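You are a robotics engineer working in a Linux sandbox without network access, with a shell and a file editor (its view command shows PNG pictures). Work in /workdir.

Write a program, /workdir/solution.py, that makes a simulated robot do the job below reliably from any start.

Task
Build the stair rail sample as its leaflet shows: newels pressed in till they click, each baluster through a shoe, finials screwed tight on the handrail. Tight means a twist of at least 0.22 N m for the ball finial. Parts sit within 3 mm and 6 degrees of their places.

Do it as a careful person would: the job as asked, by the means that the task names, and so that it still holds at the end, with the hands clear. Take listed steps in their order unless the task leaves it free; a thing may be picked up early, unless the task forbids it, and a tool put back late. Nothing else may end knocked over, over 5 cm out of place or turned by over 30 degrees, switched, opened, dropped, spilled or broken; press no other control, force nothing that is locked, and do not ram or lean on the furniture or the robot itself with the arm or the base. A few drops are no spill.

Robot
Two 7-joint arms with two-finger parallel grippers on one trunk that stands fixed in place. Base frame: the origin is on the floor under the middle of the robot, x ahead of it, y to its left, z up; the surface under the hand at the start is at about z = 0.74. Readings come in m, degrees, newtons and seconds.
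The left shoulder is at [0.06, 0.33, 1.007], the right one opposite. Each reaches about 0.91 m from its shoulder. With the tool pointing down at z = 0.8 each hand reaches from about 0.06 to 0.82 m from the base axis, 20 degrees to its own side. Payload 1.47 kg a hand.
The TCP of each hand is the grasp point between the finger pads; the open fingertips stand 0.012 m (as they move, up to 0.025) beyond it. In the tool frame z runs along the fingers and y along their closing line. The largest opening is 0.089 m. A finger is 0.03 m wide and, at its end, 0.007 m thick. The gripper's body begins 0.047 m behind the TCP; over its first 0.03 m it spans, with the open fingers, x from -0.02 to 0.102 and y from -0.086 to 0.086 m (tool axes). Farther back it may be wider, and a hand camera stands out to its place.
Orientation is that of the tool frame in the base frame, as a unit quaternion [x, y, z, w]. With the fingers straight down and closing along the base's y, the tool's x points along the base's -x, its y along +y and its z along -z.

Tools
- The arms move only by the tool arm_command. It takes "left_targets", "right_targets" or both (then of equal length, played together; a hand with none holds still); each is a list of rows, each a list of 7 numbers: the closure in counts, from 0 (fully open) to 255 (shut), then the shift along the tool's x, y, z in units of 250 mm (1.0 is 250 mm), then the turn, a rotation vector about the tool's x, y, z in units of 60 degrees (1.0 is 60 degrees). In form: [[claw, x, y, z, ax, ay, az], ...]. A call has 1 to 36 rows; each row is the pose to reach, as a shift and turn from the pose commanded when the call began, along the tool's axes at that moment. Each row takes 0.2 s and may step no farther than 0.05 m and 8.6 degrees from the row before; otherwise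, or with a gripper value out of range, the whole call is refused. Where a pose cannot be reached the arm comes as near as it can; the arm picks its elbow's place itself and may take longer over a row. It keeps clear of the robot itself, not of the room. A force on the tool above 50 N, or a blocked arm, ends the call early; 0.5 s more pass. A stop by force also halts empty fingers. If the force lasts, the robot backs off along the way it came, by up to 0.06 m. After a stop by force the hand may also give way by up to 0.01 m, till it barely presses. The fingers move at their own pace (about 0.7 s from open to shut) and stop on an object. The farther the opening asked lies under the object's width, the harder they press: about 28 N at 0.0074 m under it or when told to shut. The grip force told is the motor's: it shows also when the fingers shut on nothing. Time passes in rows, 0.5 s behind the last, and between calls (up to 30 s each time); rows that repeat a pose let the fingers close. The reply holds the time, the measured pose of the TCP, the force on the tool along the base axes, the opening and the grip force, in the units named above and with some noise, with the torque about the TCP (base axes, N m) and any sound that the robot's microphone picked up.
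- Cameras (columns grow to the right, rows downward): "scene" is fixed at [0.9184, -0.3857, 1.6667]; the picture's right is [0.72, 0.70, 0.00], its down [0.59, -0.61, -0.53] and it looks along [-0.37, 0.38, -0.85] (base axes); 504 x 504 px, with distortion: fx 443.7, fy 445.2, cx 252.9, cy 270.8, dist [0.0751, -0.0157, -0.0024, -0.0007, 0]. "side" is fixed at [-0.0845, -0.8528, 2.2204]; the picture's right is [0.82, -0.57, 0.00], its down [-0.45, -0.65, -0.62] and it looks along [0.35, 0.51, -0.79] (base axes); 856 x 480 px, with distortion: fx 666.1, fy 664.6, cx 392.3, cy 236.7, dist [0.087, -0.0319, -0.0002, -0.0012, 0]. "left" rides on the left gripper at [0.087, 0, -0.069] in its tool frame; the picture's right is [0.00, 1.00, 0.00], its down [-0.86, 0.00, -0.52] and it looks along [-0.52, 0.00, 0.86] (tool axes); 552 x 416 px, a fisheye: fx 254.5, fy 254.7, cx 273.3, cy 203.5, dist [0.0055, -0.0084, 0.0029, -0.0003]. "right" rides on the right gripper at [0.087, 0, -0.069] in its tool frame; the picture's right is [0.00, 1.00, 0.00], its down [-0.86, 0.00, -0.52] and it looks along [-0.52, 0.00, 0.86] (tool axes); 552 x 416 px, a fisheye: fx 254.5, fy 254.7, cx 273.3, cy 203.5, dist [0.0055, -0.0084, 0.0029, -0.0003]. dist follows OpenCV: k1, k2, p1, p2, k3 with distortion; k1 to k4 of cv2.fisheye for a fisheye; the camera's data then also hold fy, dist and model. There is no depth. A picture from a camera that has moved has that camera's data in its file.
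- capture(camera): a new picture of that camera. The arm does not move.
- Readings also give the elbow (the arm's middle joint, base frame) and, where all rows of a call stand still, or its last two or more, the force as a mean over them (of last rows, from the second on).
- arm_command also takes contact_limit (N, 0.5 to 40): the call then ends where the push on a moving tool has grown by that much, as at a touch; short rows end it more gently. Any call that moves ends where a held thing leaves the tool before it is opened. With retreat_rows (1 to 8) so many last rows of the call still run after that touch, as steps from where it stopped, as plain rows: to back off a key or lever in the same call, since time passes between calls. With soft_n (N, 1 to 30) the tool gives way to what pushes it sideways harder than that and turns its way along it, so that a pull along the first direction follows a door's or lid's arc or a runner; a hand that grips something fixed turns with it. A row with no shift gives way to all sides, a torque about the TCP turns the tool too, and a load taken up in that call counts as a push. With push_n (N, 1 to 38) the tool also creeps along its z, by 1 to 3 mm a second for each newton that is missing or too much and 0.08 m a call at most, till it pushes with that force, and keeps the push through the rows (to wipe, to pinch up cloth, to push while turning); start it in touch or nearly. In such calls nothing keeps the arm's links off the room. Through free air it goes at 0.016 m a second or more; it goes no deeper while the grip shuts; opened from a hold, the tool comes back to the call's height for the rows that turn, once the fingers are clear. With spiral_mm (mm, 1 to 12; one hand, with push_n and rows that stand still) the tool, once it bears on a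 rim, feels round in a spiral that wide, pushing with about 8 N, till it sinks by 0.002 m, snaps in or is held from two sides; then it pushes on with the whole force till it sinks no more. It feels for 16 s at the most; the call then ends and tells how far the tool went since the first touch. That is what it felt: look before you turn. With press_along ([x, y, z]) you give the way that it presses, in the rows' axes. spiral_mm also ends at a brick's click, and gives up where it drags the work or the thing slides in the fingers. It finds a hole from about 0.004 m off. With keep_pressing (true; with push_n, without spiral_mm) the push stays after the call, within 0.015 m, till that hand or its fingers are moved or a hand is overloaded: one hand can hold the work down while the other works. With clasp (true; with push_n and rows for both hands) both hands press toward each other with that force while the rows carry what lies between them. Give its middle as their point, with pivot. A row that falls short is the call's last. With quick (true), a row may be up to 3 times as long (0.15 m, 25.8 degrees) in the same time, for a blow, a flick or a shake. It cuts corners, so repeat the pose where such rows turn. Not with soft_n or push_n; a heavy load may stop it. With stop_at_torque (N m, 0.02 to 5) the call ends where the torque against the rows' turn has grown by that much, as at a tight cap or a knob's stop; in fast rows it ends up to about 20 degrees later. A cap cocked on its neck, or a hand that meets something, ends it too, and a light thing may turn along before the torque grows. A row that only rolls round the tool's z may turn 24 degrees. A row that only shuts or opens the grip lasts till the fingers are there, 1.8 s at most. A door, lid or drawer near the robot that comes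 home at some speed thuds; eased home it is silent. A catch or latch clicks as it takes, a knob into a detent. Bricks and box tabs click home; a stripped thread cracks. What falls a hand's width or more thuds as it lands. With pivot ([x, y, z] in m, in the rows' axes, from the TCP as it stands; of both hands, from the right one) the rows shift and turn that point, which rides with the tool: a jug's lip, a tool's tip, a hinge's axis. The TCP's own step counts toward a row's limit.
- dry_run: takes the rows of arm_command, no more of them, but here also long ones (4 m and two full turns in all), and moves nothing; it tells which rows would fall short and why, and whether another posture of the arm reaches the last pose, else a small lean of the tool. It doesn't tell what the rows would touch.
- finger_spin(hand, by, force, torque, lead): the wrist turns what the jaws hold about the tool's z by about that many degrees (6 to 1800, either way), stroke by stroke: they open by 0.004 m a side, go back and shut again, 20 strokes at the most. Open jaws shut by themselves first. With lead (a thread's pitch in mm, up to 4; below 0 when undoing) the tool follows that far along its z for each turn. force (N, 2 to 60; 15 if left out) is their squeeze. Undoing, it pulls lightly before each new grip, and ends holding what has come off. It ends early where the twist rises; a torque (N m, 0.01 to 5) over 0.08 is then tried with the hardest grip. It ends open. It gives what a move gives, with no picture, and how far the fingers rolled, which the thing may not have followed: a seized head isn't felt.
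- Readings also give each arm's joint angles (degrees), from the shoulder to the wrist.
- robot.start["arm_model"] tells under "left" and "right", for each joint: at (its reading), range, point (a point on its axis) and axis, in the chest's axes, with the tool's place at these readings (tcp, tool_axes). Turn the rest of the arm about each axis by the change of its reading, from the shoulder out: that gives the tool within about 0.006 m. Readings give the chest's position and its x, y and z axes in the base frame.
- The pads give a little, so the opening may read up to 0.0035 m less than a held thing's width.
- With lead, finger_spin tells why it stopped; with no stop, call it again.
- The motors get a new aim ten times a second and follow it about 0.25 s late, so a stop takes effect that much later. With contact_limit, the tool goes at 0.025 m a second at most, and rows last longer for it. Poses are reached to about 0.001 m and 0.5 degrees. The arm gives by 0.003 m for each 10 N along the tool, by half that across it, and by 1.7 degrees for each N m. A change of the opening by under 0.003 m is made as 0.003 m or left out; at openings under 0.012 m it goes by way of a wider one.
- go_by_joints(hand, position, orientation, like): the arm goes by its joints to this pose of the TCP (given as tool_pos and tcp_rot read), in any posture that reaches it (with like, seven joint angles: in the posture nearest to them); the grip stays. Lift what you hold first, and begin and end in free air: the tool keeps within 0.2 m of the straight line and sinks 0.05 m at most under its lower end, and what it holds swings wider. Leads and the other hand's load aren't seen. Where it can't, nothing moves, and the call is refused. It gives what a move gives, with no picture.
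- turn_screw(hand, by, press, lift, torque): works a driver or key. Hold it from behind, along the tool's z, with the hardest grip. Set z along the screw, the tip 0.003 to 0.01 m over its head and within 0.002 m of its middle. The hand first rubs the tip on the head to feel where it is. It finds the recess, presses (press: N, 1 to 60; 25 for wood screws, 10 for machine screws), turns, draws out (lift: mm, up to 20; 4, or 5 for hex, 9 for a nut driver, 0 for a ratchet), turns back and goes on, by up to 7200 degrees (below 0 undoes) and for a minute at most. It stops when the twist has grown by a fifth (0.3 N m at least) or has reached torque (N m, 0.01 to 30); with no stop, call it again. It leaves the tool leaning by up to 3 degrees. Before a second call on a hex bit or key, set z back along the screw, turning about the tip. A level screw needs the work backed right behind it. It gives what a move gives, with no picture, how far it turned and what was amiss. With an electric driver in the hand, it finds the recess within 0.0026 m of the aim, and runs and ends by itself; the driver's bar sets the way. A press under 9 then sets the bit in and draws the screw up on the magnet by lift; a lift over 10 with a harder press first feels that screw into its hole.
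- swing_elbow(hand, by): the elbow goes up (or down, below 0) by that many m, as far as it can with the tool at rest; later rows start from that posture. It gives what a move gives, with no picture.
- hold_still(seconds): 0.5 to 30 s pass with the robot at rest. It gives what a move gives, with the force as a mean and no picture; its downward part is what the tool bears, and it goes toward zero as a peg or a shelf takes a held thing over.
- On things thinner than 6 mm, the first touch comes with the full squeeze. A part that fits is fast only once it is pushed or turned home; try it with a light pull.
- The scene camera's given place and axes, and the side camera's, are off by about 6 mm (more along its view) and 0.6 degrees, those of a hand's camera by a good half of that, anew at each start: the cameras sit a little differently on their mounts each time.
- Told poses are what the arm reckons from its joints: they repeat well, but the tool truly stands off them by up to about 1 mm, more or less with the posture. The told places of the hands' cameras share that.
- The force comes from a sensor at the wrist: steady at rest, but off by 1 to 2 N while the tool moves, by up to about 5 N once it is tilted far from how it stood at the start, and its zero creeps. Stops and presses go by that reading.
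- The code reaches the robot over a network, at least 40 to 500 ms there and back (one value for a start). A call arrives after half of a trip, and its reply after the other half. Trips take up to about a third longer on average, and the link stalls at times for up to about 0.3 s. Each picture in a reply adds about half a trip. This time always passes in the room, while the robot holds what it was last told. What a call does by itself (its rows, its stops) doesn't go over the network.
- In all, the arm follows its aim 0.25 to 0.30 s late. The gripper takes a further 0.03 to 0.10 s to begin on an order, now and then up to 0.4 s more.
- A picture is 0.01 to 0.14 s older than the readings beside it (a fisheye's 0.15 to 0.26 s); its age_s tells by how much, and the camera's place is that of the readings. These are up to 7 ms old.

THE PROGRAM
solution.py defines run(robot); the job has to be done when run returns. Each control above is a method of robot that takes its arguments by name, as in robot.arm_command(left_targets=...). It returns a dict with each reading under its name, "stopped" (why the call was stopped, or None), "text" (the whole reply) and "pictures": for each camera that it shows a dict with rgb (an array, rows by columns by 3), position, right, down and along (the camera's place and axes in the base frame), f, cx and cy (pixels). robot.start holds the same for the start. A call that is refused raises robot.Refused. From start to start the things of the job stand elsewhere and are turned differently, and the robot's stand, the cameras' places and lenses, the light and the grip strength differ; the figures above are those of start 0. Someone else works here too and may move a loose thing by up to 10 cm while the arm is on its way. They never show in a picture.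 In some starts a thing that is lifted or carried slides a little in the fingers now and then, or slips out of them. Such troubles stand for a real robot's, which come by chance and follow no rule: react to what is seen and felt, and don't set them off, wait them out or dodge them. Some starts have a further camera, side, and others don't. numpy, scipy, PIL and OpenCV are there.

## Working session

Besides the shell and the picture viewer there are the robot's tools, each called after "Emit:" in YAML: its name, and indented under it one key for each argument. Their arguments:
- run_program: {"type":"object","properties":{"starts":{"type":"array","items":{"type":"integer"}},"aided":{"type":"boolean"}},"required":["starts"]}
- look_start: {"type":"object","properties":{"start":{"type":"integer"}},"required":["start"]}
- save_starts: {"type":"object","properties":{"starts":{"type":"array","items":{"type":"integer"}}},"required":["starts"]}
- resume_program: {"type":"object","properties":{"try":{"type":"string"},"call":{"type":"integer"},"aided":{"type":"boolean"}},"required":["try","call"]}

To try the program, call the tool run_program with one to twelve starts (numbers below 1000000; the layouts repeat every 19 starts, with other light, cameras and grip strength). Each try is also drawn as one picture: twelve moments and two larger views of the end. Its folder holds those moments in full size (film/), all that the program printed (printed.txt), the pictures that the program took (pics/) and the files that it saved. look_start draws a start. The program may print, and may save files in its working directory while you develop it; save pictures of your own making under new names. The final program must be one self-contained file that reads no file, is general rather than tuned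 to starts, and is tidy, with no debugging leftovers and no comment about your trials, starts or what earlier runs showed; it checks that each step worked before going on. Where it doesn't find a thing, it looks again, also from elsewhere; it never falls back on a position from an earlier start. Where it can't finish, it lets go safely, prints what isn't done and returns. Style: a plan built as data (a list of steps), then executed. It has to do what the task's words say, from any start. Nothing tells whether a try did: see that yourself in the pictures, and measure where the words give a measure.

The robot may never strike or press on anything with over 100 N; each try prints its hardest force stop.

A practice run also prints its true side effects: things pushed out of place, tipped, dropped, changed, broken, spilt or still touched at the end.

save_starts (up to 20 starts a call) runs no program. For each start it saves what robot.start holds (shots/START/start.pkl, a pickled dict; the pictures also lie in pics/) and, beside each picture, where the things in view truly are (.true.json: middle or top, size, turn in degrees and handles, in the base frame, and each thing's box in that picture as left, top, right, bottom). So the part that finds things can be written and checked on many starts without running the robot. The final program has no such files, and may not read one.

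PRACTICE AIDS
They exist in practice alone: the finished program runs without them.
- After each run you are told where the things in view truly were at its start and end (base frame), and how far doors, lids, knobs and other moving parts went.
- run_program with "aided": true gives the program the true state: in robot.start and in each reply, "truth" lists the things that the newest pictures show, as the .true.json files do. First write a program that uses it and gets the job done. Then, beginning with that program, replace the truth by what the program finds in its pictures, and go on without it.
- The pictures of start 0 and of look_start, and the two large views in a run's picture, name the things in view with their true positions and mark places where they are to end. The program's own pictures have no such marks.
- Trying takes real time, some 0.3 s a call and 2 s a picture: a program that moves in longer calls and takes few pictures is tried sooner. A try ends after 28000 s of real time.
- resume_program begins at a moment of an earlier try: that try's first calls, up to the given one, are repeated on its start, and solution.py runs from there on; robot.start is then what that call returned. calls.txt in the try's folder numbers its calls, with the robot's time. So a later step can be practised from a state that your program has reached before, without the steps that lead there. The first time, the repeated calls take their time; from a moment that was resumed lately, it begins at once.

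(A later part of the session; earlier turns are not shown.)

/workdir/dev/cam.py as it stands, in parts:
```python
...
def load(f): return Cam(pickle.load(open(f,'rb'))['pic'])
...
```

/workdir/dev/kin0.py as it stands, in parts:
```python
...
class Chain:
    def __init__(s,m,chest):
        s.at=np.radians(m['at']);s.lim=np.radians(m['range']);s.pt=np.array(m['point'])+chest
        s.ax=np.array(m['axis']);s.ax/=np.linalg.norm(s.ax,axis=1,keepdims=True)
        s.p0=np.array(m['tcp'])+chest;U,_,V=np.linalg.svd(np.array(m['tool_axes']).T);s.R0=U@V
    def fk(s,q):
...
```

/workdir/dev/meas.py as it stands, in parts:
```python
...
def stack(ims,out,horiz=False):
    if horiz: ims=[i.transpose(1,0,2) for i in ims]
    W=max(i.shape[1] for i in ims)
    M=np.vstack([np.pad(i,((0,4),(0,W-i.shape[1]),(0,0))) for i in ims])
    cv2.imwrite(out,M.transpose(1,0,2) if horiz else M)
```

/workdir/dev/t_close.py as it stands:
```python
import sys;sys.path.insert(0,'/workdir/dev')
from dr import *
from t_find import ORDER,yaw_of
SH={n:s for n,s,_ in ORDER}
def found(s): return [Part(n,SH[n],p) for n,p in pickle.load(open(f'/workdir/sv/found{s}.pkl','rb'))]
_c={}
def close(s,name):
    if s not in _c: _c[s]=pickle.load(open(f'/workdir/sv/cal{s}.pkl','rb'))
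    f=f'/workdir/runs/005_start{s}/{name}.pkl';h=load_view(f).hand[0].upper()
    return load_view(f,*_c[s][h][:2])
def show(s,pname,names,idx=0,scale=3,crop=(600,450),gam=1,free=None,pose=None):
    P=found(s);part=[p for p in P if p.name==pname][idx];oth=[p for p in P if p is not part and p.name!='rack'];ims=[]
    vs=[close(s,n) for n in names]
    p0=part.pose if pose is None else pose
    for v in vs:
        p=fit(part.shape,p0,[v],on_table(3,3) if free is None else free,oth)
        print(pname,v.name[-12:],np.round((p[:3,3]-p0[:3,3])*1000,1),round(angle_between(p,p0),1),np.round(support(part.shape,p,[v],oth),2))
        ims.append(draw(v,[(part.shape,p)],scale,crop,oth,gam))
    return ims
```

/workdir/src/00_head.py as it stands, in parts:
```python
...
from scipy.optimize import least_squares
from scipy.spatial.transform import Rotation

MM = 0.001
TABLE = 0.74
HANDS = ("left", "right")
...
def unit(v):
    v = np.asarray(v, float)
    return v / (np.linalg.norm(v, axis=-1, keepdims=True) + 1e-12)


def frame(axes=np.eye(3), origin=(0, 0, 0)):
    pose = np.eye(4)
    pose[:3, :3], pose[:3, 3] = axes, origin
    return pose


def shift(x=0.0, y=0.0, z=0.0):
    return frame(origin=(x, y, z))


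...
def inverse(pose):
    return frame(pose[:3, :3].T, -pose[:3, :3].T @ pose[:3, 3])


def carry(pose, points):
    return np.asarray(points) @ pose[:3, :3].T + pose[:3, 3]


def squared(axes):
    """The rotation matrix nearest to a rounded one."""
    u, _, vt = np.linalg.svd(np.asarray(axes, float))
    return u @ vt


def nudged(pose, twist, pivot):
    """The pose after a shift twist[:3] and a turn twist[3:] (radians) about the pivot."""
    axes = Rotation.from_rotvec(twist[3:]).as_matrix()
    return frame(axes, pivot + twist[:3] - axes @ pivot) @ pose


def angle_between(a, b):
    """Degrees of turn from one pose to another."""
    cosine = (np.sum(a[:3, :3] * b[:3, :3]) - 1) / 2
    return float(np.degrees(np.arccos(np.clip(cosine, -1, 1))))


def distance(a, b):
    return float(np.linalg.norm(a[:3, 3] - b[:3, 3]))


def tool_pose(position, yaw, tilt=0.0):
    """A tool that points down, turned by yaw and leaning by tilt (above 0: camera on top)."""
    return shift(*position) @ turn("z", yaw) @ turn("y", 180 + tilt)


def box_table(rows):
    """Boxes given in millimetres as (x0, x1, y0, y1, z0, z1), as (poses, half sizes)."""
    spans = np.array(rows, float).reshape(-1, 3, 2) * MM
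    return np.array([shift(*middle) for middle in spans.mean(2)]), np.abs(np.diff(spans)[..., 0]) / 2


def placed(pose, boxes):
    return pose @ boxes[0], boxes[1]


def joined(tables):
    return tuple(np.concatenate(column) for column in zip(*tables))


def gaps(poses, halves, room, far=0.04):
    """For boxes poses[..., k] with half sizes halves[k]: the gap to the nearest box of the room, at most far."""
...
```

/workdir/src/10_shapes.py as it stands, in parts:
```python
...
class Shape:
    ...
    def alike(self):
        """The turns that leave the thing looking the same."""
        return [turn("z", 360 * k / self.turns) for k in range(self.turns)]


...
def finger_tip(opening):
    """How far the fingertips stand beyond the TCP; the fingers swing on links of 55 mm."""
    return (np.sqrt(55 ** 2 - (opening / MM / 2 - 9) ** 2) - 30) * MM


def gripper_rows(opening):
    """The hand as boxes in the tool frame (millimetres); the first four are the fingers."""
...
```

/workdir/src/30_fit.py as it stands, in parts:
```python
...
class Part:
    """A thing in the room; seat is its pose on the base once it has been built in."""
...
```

```bash
cd /workdir; cat > src/40_chain.py <<'E'

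# ---------------------------------------------------------------- kinematics

class Chain:
    """One arm's joints. All methods work on many postures (rows of radians) at once."""
    EASY = np.radians([[-165, 165], [-100, 105], [-150, 150], [18, 147], [-150, 150], [-82, 150], [-163, 163]])
    LINKS = np.array([[0.065, 0.065, 0.19], [0.08, 0.08, 0.08], [0.055, 0.055, 0.17], [0.062, 0.08, 0.062],
                      [0.047, 0.047, 0.07]])

    def __init__(self, model, chest):
        self.at, self.limits = np.radians(model["at"]), np.radians(model["range"])
        self.points, self.axes = np.array(model["point"]) + chest, unit(model["axis"])
        self.tool = frame(squared(model["tool_axes"]).T, np.array(model["tcp"]) + chest)
        self.skews = np.array([np.cross(np.eye(3), axis) for axis in self.axes])
        self.shoulder = self.points[0]

    def forward(self, joints):
        """The tool's poses, and a point on and the direction of each joint's axis."""
        angles = np.atleast_2d(joints) - self.at
        turned_by, moved_by = np.tile(np.eye(3), (len(angles), 1, 1)), np.zeros((len(angles), 3))
        points, axes = [], []
        for point, axis, skew, angle in zip(self.points, self.axes, self.skews, angles.T[..., None, None]):
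            points.append(turned_by @ point + moved_by)
            axes.append(turned_by @ axis)
            turned_by = turned_by @ (np.eye(3) + np.sin(angle) * skew + (1 - np.cos(angle)) * (skew @ skew))
            moved_by = points[-1] - turned_by @ point
        poses = np.tile(np.eye(4), (len(angles), 1, 1))
        poses[:, :3, :3], poses[:, :3, 3] = turned_by, moved_by
        return poses @ self.tool, np.stack(points, 1), np.stack(axes, 1)

    def solve(self, poses, seeds, steps=12, upright=0.0, limits=None):
        """Postures near the seeds for the poses, and which arrive. upright draws the elbow up on the way."""
        joints, limits = np.array(np.atleast_2d(seeds), float), self.limits if limits is None else limits
        for step in range(steps + 1):
            tools, points, axes = self.forward(joints)
            twist = Rotation.from_matrix(poses[..., :3, :3] @ tools[:, :3, :3].transpose(0, 2, 1)).as_rotvec()
            error = np.c_[poses[..., :3, 3] - tools[:, :3, 3], 0.25 * twist]
            size = np.linalg.norm(error, axis=1, keepdims=True)
            if step == steps or (size.max() < 1e-4 and not upright):
                return joints, size[:, 0] < 0.001
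            rates = np.concatenate([np.cross(axes, tools[:, None, :3, 3] - points), 0.25 * axes], 2)
            inverted = rates @ np.linalg.inv(rates.transpose(0, 2, 1) @ rates + 1e-4 * np.eye(6))
            wish = -joints * [0, 0, 1, 0, 0.05, 0, 0] * (upright if step < steps - 5 else 0)
            error = error * np.minimum(1, 0.12 / (size + 1e-9)) - np.einsum("nj,nji->ni", wish, rates)
            joints = np.clip(joints + wish + np.einsum("nji,ni->nj", inverted, error), limits[:, 0], limits[:, 1])

    def postures(self, poses):
        """The easiest posture for each pose and its strain (infinite where there is none)."""
        wrists = poses[:, :3, 3] - 0.247 * poses[:, :3, 2] - self.shoulder
        seeds = np.tile([[0, 0.1, 0, 1.6, twist, bend, 0] for twist, bend in ((0, 1.2), (0, -0.8), (1.4, 1), (-1.4, 1))],
                        (len(poses), 1, 1))
        seeds[..., 0] = np.arctan2(wrists[:, 1:2], wrists[:, :1]) * self.axes[0, 2]
        seeds, targets = seeds.reshape(-1, 7), np.repeat(poses, 4, 0)
        roll = self.forward(seeds)[0][:, :3, :3].transpose(0, 2, 1) @ targets[:, :3, :3]
        seeds[:, 6] = -np.arctan2(roll[:, 1, 0] - roll[:, 0, 1], roll[:, 0, 0] + roll[:, 1, 1])
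        joints, arrived = self.solve(targets, seeds, 24, 0.5, np.r_[self.EASY[:6], [[-9, 9]]])
        joints[:, 6] = (joints[:, 6] + np.pi) % (2 * np.pi) - np.pi
        strain = np.where(arrived, self.strain(joints), np.inf).reshape(-1, 4)
        return joints.reshape(-1, 4, 7)[np.arange(len(poses)), strain.argmin(1)], strain.min(1)

    def strain(self, joints):
        slack = np.minimum(joints - self.EASY[:, 0], self.EASY[:, 1] - joints)
        strain = np.abs(joints) @ [0, 0, 0.5, 0, 0.2, 0, 0.05] + 0.5 * np.exp(-slack / 0.15).sum(1)
        return np.where(slack.min(1) < -1e-6, np.inf, strain)

    def follow(self, start, poses):
        """The postures that the arm takes along a line of poses, or None where it would fall short."""
        joints, path = start, []
        for pose in poses:
            joints, arrived = self.solve(pose, joints, limits=self.limits * 0.985)
            if not arrived[0] or joints[0, 3] > np.radians(152):
                return None
            path.append(joints[0])
        return np.array(path)

    def links(self, joints):
        """Poses of the boxes round upper arm, elbow, forearm, wrist and flange."""
        tools, points, axes = self.forward(joints)
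        poses = np.tile(np.eye(4), (len(tools), 5, 1, 1))
        upper = axes[:, 2] * np.sign(np.sum(axes[:, 2] * (points[:, 2] - points[:, 1]), 1, keepdims=True))
        fore = axes[:, 4] * np.sign(np.sum(axes[:, 4] * (points[:, 5] - points[:, 3]), 1, keepdims=True))
        for k, (middle, y, z) in enumerate([
                (points[:, 1] + 0.14 * upper, axes[:, 3], upper), (points[:, 3], axes[:, 3], fore),
                (points[:, 5] - 0.19 * fore, axes[:, 5], fore), (points[:, 5], axes[:, 5], fore),
                (tools[:, :3, 3] - 0.235 * tools[:, :3, 2], axes[:, 5], tools[:, :3, 2])]):
            poses[:, k, :3] = np.stack([np.cross(y, z), y, z, middle], -1)
        return poses


def line(start, end, step=0.02, swing=5.0):
    """Poses on the straight way from start (left out) to end."""
    count = max(1, int(np.ceil(max(distance(start, end) / step, angle_between(start, end) / swing))))
    twist = np.r_[end[:3, 3] - start[:3, 3], Rotation.from_matrix(end[:3, :3] @ start[:3, :3].T).as_rotvec()]
    return [nudged(start, twist * k / count, start[:3, 3]) for k in range(1, count + 1)]

E
cat > src/50_plan.py <<'E'

# ---------------------------------------------------------------- planning grasps and paths

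FURNITURE = box_table([(200, 1600, -900, 900, 600, TABLE / MM), (-120, 180, -480, 480, 600, 765),
                       (-100, 30, -50, 50, 600, 1700), (1060, 1600, -900, 900, 600, 1000),
                       (0, 1600, 860, 1000, 600, 1700), (0, 1600, -1000, -860, 600, 1700)])
COLUMNS = box_table([(-10, 130, y - 70, y + 70, 740, 1080) for y in (-330, 330)])
PLAY = 0.005


class Handling:
    """How a shape is gripped (across its y, on patches x0, x1, z0, z1 in mm) and how it goes into its seat.

    heart is where the pads had best be, need the least patch they cover, entry the way into the seat.
    """

    def __init__(self, shape, width, patches, heart, need, entry, hover=15, leans=range(-180, 180, 5)):
        self.shape, self.width, self.entry, self.hover = shape, width * MM, entry * MM, (entry + hover) * MM
        self.sides = np.array(shape.alike())
        tip, grasps, costs, groups = finger_tip(self.width) / MM, [], [], []
        for group, (lean, (x0, x1, z0, z1)) in enumerate(itertools.product(leans, patches)):
            spots = np.array(list(itertools.product(np.linspace(x0, x1, 15), [0], np.linspace(z0, z1, 15))))
            middle = np.clip([heart[0], 0, heart[1]], spots.min(0), spots.max(0))
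            for across, depth in itertools.product((-16, -8, 0, 8, 16), np.arange(-15, tip + 9, 1.5)):
                grasp = tool_pose(middle, 0, lean) @ shift(across, 0, -depth)
                x, _, z = carry(inverse(grasp), spots).T
                touched = spots[(np.abs(x) < 14) & (z < tip - 1) & (z > tip - 36)]
                area = len(touched) / len(spots) * (x1 - x0) * (z1 - z0)
                if area > need:
                    off = np.linalg.norm(touched.mean(0)[::2] - heart)
                    grasp[:3, 3] *= MM
                    grasps.append(grasp)
                    costs.append(1.5 * need / area + off / 60 + abs(across) / 40 + abs(depth - 5) / 100)
                    groups.append(group)
        self.grasps, self.costs, self.groups = np.array(grasps), np.array(costs), np.array(groups)


def handlings():
    upright = range(-60, 61, 5)
    newel = dict(width=42, heart=(0, 158), need=330, entry=22)
    baluster = dict(width=12.7, patches=[(-6, 6, 152, 182), (-6, 6, 40, 78)], heart=(0, 168), need=150, entry=62,
                    hover=50)
    skirt = dict(width=59, patches=[(-29, 29, 0, 17.5)], heart=(0, 9), need=70, entry=211, hover=12)
    return {handling.shape: handling for handling in [
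        Handling(SHOE_RAIL, 46, [(-14, 14, 0, 16)], (0, 8), 150, 15, leans=upright),
        Handling(HANDRAIL, 50, [(-14, 14, 9, 33)], (0, 20), 330, 53, leans=upright),
        Handling(SHOE, 32, [(-16, 16, 0, 9.5)], (0, 5), 45, 0, hover=30),
        Handling(TWISTED, **baluster), Handling(KNUCKLE, **baluster),
        Handling(WHITE_NEWEL, patches=[(-21, 21, 135, 178), (-21, 21, 85, 125), (-21, 21, 25, 62)], **newel),
        Handling(OAK_NEWEL, patches=[(-21, 21, 148, 178), (-21, 21, 25, 62)], **newel),
        Handling(WHITE_SKIRT, **skirt), Handling(OAK_SKIRT, **skirt),
        Handling(FINIAL, 35, [(-4, 4, 30.4, 38.4)], (0, 34.4), 55, 13)]}


def room_of(parts, *more):
    return joined([FURNITURE, COLUMNS, *more, *(placed(part.pose, part.shape.boxes) for part in parts)])


def hand_gaps(tools, opening, room, far=0.02):
    """The least gap of the fingers and of the rest of the hand to the room, for each tool pose."""
    poses, halves = box_table(gripper_rows(opening))
    found = gaps(tools[:, None] @ poses, halves, room, far)
    return found[:, :4].min(1), found[:, 4:].min(1)


def near(room, point, radius):
    local = np.einsum("ri,rij->rj", point - room[0][:, :3, 3], room[0][:, :3, :3])
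    keep = np.linalg.norm(np.maximum(np.abs(local) - room[1], 0), axis=1) < radius
    return room[0][keep], room[1][keep]


class Site:
    """A pose of a part where it is to be taken or left, with the grasps that have room there."""

    def __init__(self, handling, pose, parts, rise, wanted=None, play=PLAY):
        self.handling, self.pose, self.rise, self.opening = handling, pose, rise, handling.width + 2 * play
        self.around = room_of(parts)
        self.room = room_of([*parts, Part("", handling.shape, pose)])
        self.tools = (pose @ handling.sides)[:, None] @ handling.grasps
        self.costs = np.full(self.tools.shape[:2], np.inf)
        usable = (self.tools[..., 2, 2] < 0.02) & (np.abs(self.tools[..., 2, 1]) < 0.2)
        usable &= True if wanted is None else wanted
        corners = np.array([[x, 0, finger_tip(handling.width), 1] for x in (-0.016, 0.016)])
        usable &= (self.tools[..., 2, :] @ corners.T).min(-1) > TABLE + 0.0015
        if usable.any():
            tools, middle = self.tools[usable], carry(pose, handling.shape.middle)
            fingers, body = hand_gaps(tools, self.opening, near(self.room, middle, 0.35))
            fingers = np.minimum(fingers, hand_gaps(tools, handling.width, near(self.around, middle, 0.2), 0.004)[0])
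            lean = np.arccos(np.clip(-tools[:, 2, 2], -1, 1))
            cost = 2 * np.exp(-body / 0.005) + np.exp(-fingers / 0.001) + 0.35 * lean ** 2
            self.costs[usable] = np.where((fingers > 0.0014) & (body > 0.004), cost, np.inf)
        self.reached = {}

    def reach(self, arm, side, grasps):
        """(posture, strain) for each of the grasps from the given sides."""
        fresh = [key for key in dict.fromkeys(zip(side, grasps)) if (arm, *key) not in self.reached]
        if fresh:
            for key, found in zip(fresh, zip(*arm.chain.postures(self.tools[tuple(np.transpose(fresh))]))):
                self.reached[(arm, *key)] = found
        return [self.reached[(arm, *key)] for key in zip(side, grasps)]

    def visit(self, arm, side, grasp):
        """The ways of the empty and of the laden hand at this grasp, or None where they are not clear."""
        tool, (joints, _) = self.tools[side, grasp], self.reach(arm, [side], [grasp])[0]
        laden = arm.sweep(joints, line(tool, shift(z=self.rise) @ tool), self.handling.width, self.around)
        if laden is None:
            return None
        for back, up in ((0.07, 0), (0.05, 0.04), (0.02, 0.06), (0.045, 0)):
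            outside = shift(z=up) @ tool @ shift(z=-back)
            empty = arm.sweep(joints, line(tool, outside, 0.01), self.opening, self.room)
            if empty is not None and arm.clearance(empty[-1:], self.opening, self.room) > 0.007:
                return Visit(tool, outside, empty[-1], laden[-1], self.opening)
        return None


class Visit:
    """The tool's pose at a grasp, where the empty hand stands before it, and the postures there and above it."""

    def __init__(self, tool, outside, outside_joints, raised_joints, opening):
        self.tool, self.outside, self.opening = tool, outside, opening
        self.outside_joints, self.raised_joints = outside_joints, raised_joints


class Move:
    """One hand takes a part at one site and leaves it at another."""

    def __init__(self, arm, take, leave, target, cost):
        self.arm, self.take, self.leave, self.target, self.cost = arm, take, leave, target, cost


def best_move(arms, here, there):
    """The cheapest move between two sites, or None."""
    handling = here.handling
    both = handling.costs + here.costs[:, None] + there.costs[None]
    choices = []
    for group in np.unique(handling.groups[np.isfinite(both).any((0, 1))]):
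        members = np.flatnonzero(handling.groups == group)
        part = both[..., members]
        choices += [(i, j, members[part[i, j].argmin()]) for i, j in np.argwhere(np.isfinite(part.min(2)))]
    if not choices:
        return None
    sides, ends, grasps = np.transpose(choices)
    ranked = []
    for arm in arms:
        for k, ((first, strain), (last, more)) in enumerate(zip(here.reach(arm, sides, grasps),
                                                                there.reach(arm, ends, grasps))):
            if np.isfinite(strain + more):
                cost = both[choices[k]] + strain + more + 0.1 * np.abs(first - last).max()
                ranked.append((cost, k, arm))
    blocked = set()
    for cost, k, arm in sorted(ranked, key=lambda item: item[:2])[:150]:
        visits = []
        for site, side in ((here, sides[k]), (there, ends[k])):
            key = (site, arm, side, grasps[k])
            visits.append(None if key in blocked else site.visit(*key[1:]))
            if visits[-1] is None:
                blocked.add(key)
                break
        else:
            return Move(arm, *visits, there.pose @ handling.sides[ends[k]] @ inverse(handling.sides[sides[k]]), cost)
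    return None

E
cat > src/45_arm.py <<'E'

class Arm:
    """What the planner knows of an arm: its chain, its posture and the other arm."""

    def __init__(self, name, start):
        self.name = name
        self.chain = Chain(start["arm_model"][name], np.array(start["chest position"]))
        self.joints, self.opening = np.radians(start[name + "_joint angles"]), start[name + "_grip_width"]

    def boxes(self):
        tool = self.chain.forward(self.joints)[0][0]
        return joined([(self.chain.links(self.joints)[0], Chain.LINKS), placed(tool, box_table(gripper_rows(0.089)))])

    def link_gap(self, joints, room):
        return gaps(self.chain.links(joints)[:, 2:], Chain.LINKS[2:], room).min()

    def clearance(self, joints, opening, room, load=None):
        """The least gap between the room and the arm, its hand and its load (boxes in the tool frame)."""
        poses, halves = joined([box_table(gripper_rows(opening)), *([load] if load else [])])
        tools = self.chain.forward(joints)[0]
        return min(gaps(tools[:, None] @ poses, halves, room).min(), self.link_gap(joints, room))

    def sweep(self, joints, poses, opening, room):
        """The postures along a short way close to things, or None if it is not clear."""
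        fingers, body = hand_gaps(np.array(poses), opening, room)
        if fingers.min() < 0.001 or body.min() < 0.0035:
            return None
        path = self.chain.follow(joints, poses)
        return path if path is not None and self.link_gap(np.r_[path, [joints]], room) > 0.008 else None

    def between(self, first, last, step=0.012):
        """Postures on the straight way in joint space, so close that no point of the hand steps further."""
        count = int(np.abs(last - first) @ [0.7, 0.7, 0.4, 0.6, 0.3, 0.35, 0.2] / step / 1.5) + 2
        return np.linspace(first, last, count)

    def route(self, goal, opening, room, load=None, margin=0.02):
        """Postures that lead clear of the room to the goal, as corners of a path, or None."""
        ends = np.array([self.joints, goal])
        tools = self.chain.forward(ends)[0]
        rng = np.random.default_rng(0)
        stops, seeds = [], []
        for k, rise in itertools.product((0, 1), (0.04, 0.09, 0.16, 0.24, 0.32)):
            inward = unit((self.chain.shoulder - tools[k, :3, 3]) * [1, 1, 0])
            stops += [shift(*inward * pull + [0, 0, rise]) @ tools[k] for pull in (0, 0.04 + rise / 2)]
            seeds += [ends[k]] * 2
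        for share in rng.random(40):
            seeds.append(ends[0] + share * (ends[1] - ends[0]))
            stops.append(shift(*rng.normal((-0.05, 0, 0.15), 0.09)) @ self.chain.forward(seeds[-1])[0][0])
        nodes, arrived = self.chain.solve(np.array(stops), seeds, 20, limits=self.chain.limits * 0.96)
        nodes = np.array([*ends, *(node for node in nodes[arrived & (nodes[:, 3] < Chain.EASY[3, 1])]
                                   if self.clearance(node[None], opening, room, load) > margin)])
        places = self.chain.forward(nodes)[0][:, :3, 3]
        lengths = 0.05 + np.linalg.norm(places[:, None] - places, axis=2) \
            + 0.15 * np.linalg.norm(nodes[:, None] - nodes, axis=2)
        tight = [min(margin, self.clearance(end[None], opening, room, load) - 0.001) for end in ends]
        checked = set()
        for _ in range(250):
            total, before = dijkstra(lengths, indices=0, return_predecessors=True)
            if np.isinf(total[1]):
                break
            path = [1]
            while path[0]:
                path.insert(0, before[path[0]])
            for a, b in zip(path, path[1:]):
                if (a, b) not in checked:
                    if not self._clear(nodes[a], nodes[b], [tight[n] if n < 2 else margin for n in (a, b)],
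                                       margin, opening, room, load):
                        lengths[a, b] = lengths[b, a] = np.inf
                        break
                    checked.add((a, b))
            else:
                return nodes[path]
        return None

    def _clear(self, first, last, tight, margin, opening, room, load):
        """Whether a leg keeps the margin; near its ends, what the ends themselves keep is enough."""
        joints = self.between(first, last)
        places = self.chain.forward(joints)[0][:, :3, 3]
        needs = np.min([least + 0.15 * np.linalg.norm(places - end, axis=1)
                        for least, end in zip(tight, places[[0, -1]])] + [np.full(len(places), margin)], 0)
        poses, halves = joined([box_table(gripper_rows(opening)), *([load] if load else [])])
        found = np.c_[gaps(self.chain.forward(joints)[0][:, None] @ poses, halves, room, margin),
                      gaps(self.chain.links(joints)[:, 2:], Chain.LINKS[2:], room, margin)]
        return bool((found.min(1) >= needs - 1e-9).all())

E
sed -i 's/^from scipy.spatial.transform import Rotation/from scipy.sparse.csgraph import dijkstra\nfrom scipy.spatial.transform import Rotation/' src/00_head.py
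cat > dev/t_plan.py <<'E'
import sys;sys.path.insert(0,'/workdir/dev')
from t_close import *
def seat(x,z): return shift(x*MM,0,z*MM)
STEPS=[('shoe rail',0,32)]+[('shoe',x,48) for x in BALUSTER_HOLES]+[(n+' baluster',x,8) for n,x in zip(('twisted','knuckle','knuckle','twisted'),BALUSTER_HOLES)]+[('white newel',-170,10),('oak newel',170,10),('white skirt',-170,32),('oak skirt',170,32),('handrail',0,190),('finial',-170,230),('finial',170,230)]
def lean(T): return int(round(np.degrees(np.arccos(-T[2,2]))*np.sign(T[2,0]+1e-9)))
if __name__=='__main__':
  t=time.time();H=handlings();print({k:len(h.grasps) for k,h in zip(range(99),H.values())},time.time()-t)
  for s in map(int,sys.argv[1:]):
    start=pickle.load(open(f'/workdir/shots/{s}/start.pkl','rb'));arms=[Arm(h,start) for h in HANDS]
    P=found(s);base=P[0];out=[];t0=time.time()
    for name,x,z in STEPS:
        best=None;t=time.time();opts=[p for p in P if p.name==name and p.seat is None]
        for p in opts:
            h=H[p.shape];oth=[o for o in P if o is not p]
            m=best_move(arms,Site(h,p.pose,oth,0.05),Site(h,base.pose@seat(x,z),oth,h.hover))
            if m and (best is None or m.cost<best[0].cost): best=(m,p)
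        p=best[1] if best else opts[0]
        p.seat=seat(x,z);p.pose=base.pose@p.seat
        out.append(f"{name[:2]}{name.split()[-1][0]}:"+(f"{best[0].arm.name[0]}{lean(best[0].take.tool)},{lean(best[0].leave.tool)}({best[0].cost:.1f})" if best else 'NONE'))
    print(s,*out,round(time.time()-t0),flush=True)
E
export OMP_NUM_THREADS=1 OPENBLAS_NUM_THREADS=1; (python3 dev/t_plan.py 0 1  > /tmp/a 2>&1 & python3 dev/t_plan.py 12 14 > /tmp/b 2>&1; wait); cat /tmp/a /tmp/b
```

```text
/workdir/dev/t_plan.py:5: RuntimeWarning: invalid value encountered in arccos
  def lean(T): return int(round(np.degrees(np.arccos(-T[2,2]))*np.sign(T[2,0]+1e-9)))
{0: 2701, 1: 1425, 2: 10054, 3: 10523, 4: 10523, 5: 22860, 6: 14400, 7: 10456, 8: 10456, 9: 4104} 9.272351264953613
Traceback (most recent call last):
  File "/workdir/dev/t_plan.py", line 19, in <module>
    out.append(f"{name[:2]}{name.split()[-1][0]}:"+(f"{best[0].arm.name[0]}{lean(best[0].take.tool)},{lean(best[0].leave.tool)}({best[0].cost:.1f})" if best else 'NONE'))
                                                                            ~~~~^^^^^^^^^^^^^^^^^^^
  File "/workdir/dev/t_plan.py", line 5, in lean
    def lean(T): return int(round(np.degrees(np.arccos(-T[2,2]))*np.sign(T[2,0]+1e-9)))
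                            ~~~~~^^^^^^^^^^^^^^^^^^^^^^^^^^^^^^^^^^^^^^^^^^^^^^^^^^^^^
ValueError: cannot convert float NaN to integer
{0: 2701, 1: 1425, 2: 10054, 3: 10523, 4: 10523, 5: 22860, 6: 14400, 7: 10456, 8: 10456, 9: 4104} 8.943740844726562
12 shr:l0,0(1.3) shs:l0,0(1.0) shs:r5,5(1.3) shs:r0,0(1.2) shs:l-10,-10(1.9) twb:l5,5(1.4) knb:l0,0(1.3) knb:r10,10(1.4) twb:r0,0(1.3) whn:NONE oan:NONE whs:l-40,-40(4.1) oas:NONE hah:l0,0(1.5) fif:l-33,55(2.5) fif:l-23,65(2.6) 132
14 shr:l0,0(1.3) shs:r0,0(1.0) shs:r0,0(1.0) shs:r0,0(1.1) shs:l5,5(1.7) twb:r0,0(1.4) knb:r0,0(1.4) knb:r-25,-25(1.5) twb:r-10,-10(1.5) whn:l20,-70(2.5) oan:r45,-45(6.3) whs:NONE oas:l-40,-40(3.5) hah:r-5,-5(1.2) fif:r38,-50(2.4) fif:l-2,-90(3.0) 125
```

```bash
cd /workdir; ls; wc -l src/*.py dev/*.py; cat build.py
```

```text
build.py
dev
mont.py
pics
runs
shots
solution.py
src
start0
sv
tr.py
up.py
v
  111 src/00_head.py
  223 src/10_shapes.py
  151 src/20_view.py
  170 src/30_fit.py
  172 src/35_find.py
   95 src/40_chain.py
   85 src/45_arm.py
  162 src/50_plan.py
   21 dev/S.py
   47 dev/b1.py
   33 dev/base0.py
   76 dev/calib_test.py
   43 dev/cam.py
   50 dev/dr.py
    7 dev/ed.py
   68 dev/k0.py
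   35 dev/kin0.py
   32 dev/meas.py
    5 dev/t_cal.py
   19 dev/t_close.py
   34 dev/t_dims.py
   23 dev/t_find.py
   20 dev/t_plan.py
 1682 total
import glob,sys
# build.py [devfile] : concatenates src/*.py (+ a dev hook file) into solution.py
src=''.join(open(f).read() for f in sorted(glob.glob('/workdir/src/*.py'))).rstrip()+'\n'
def text(): return src
if __name__=='__main__':
    extra=''.join('\n\n'+open(f).read() for f in sys.argv[1:])
    open('/workdir/solution.py','w').write(src+extra)
    print(len(src.splitlines()),'lines')
```

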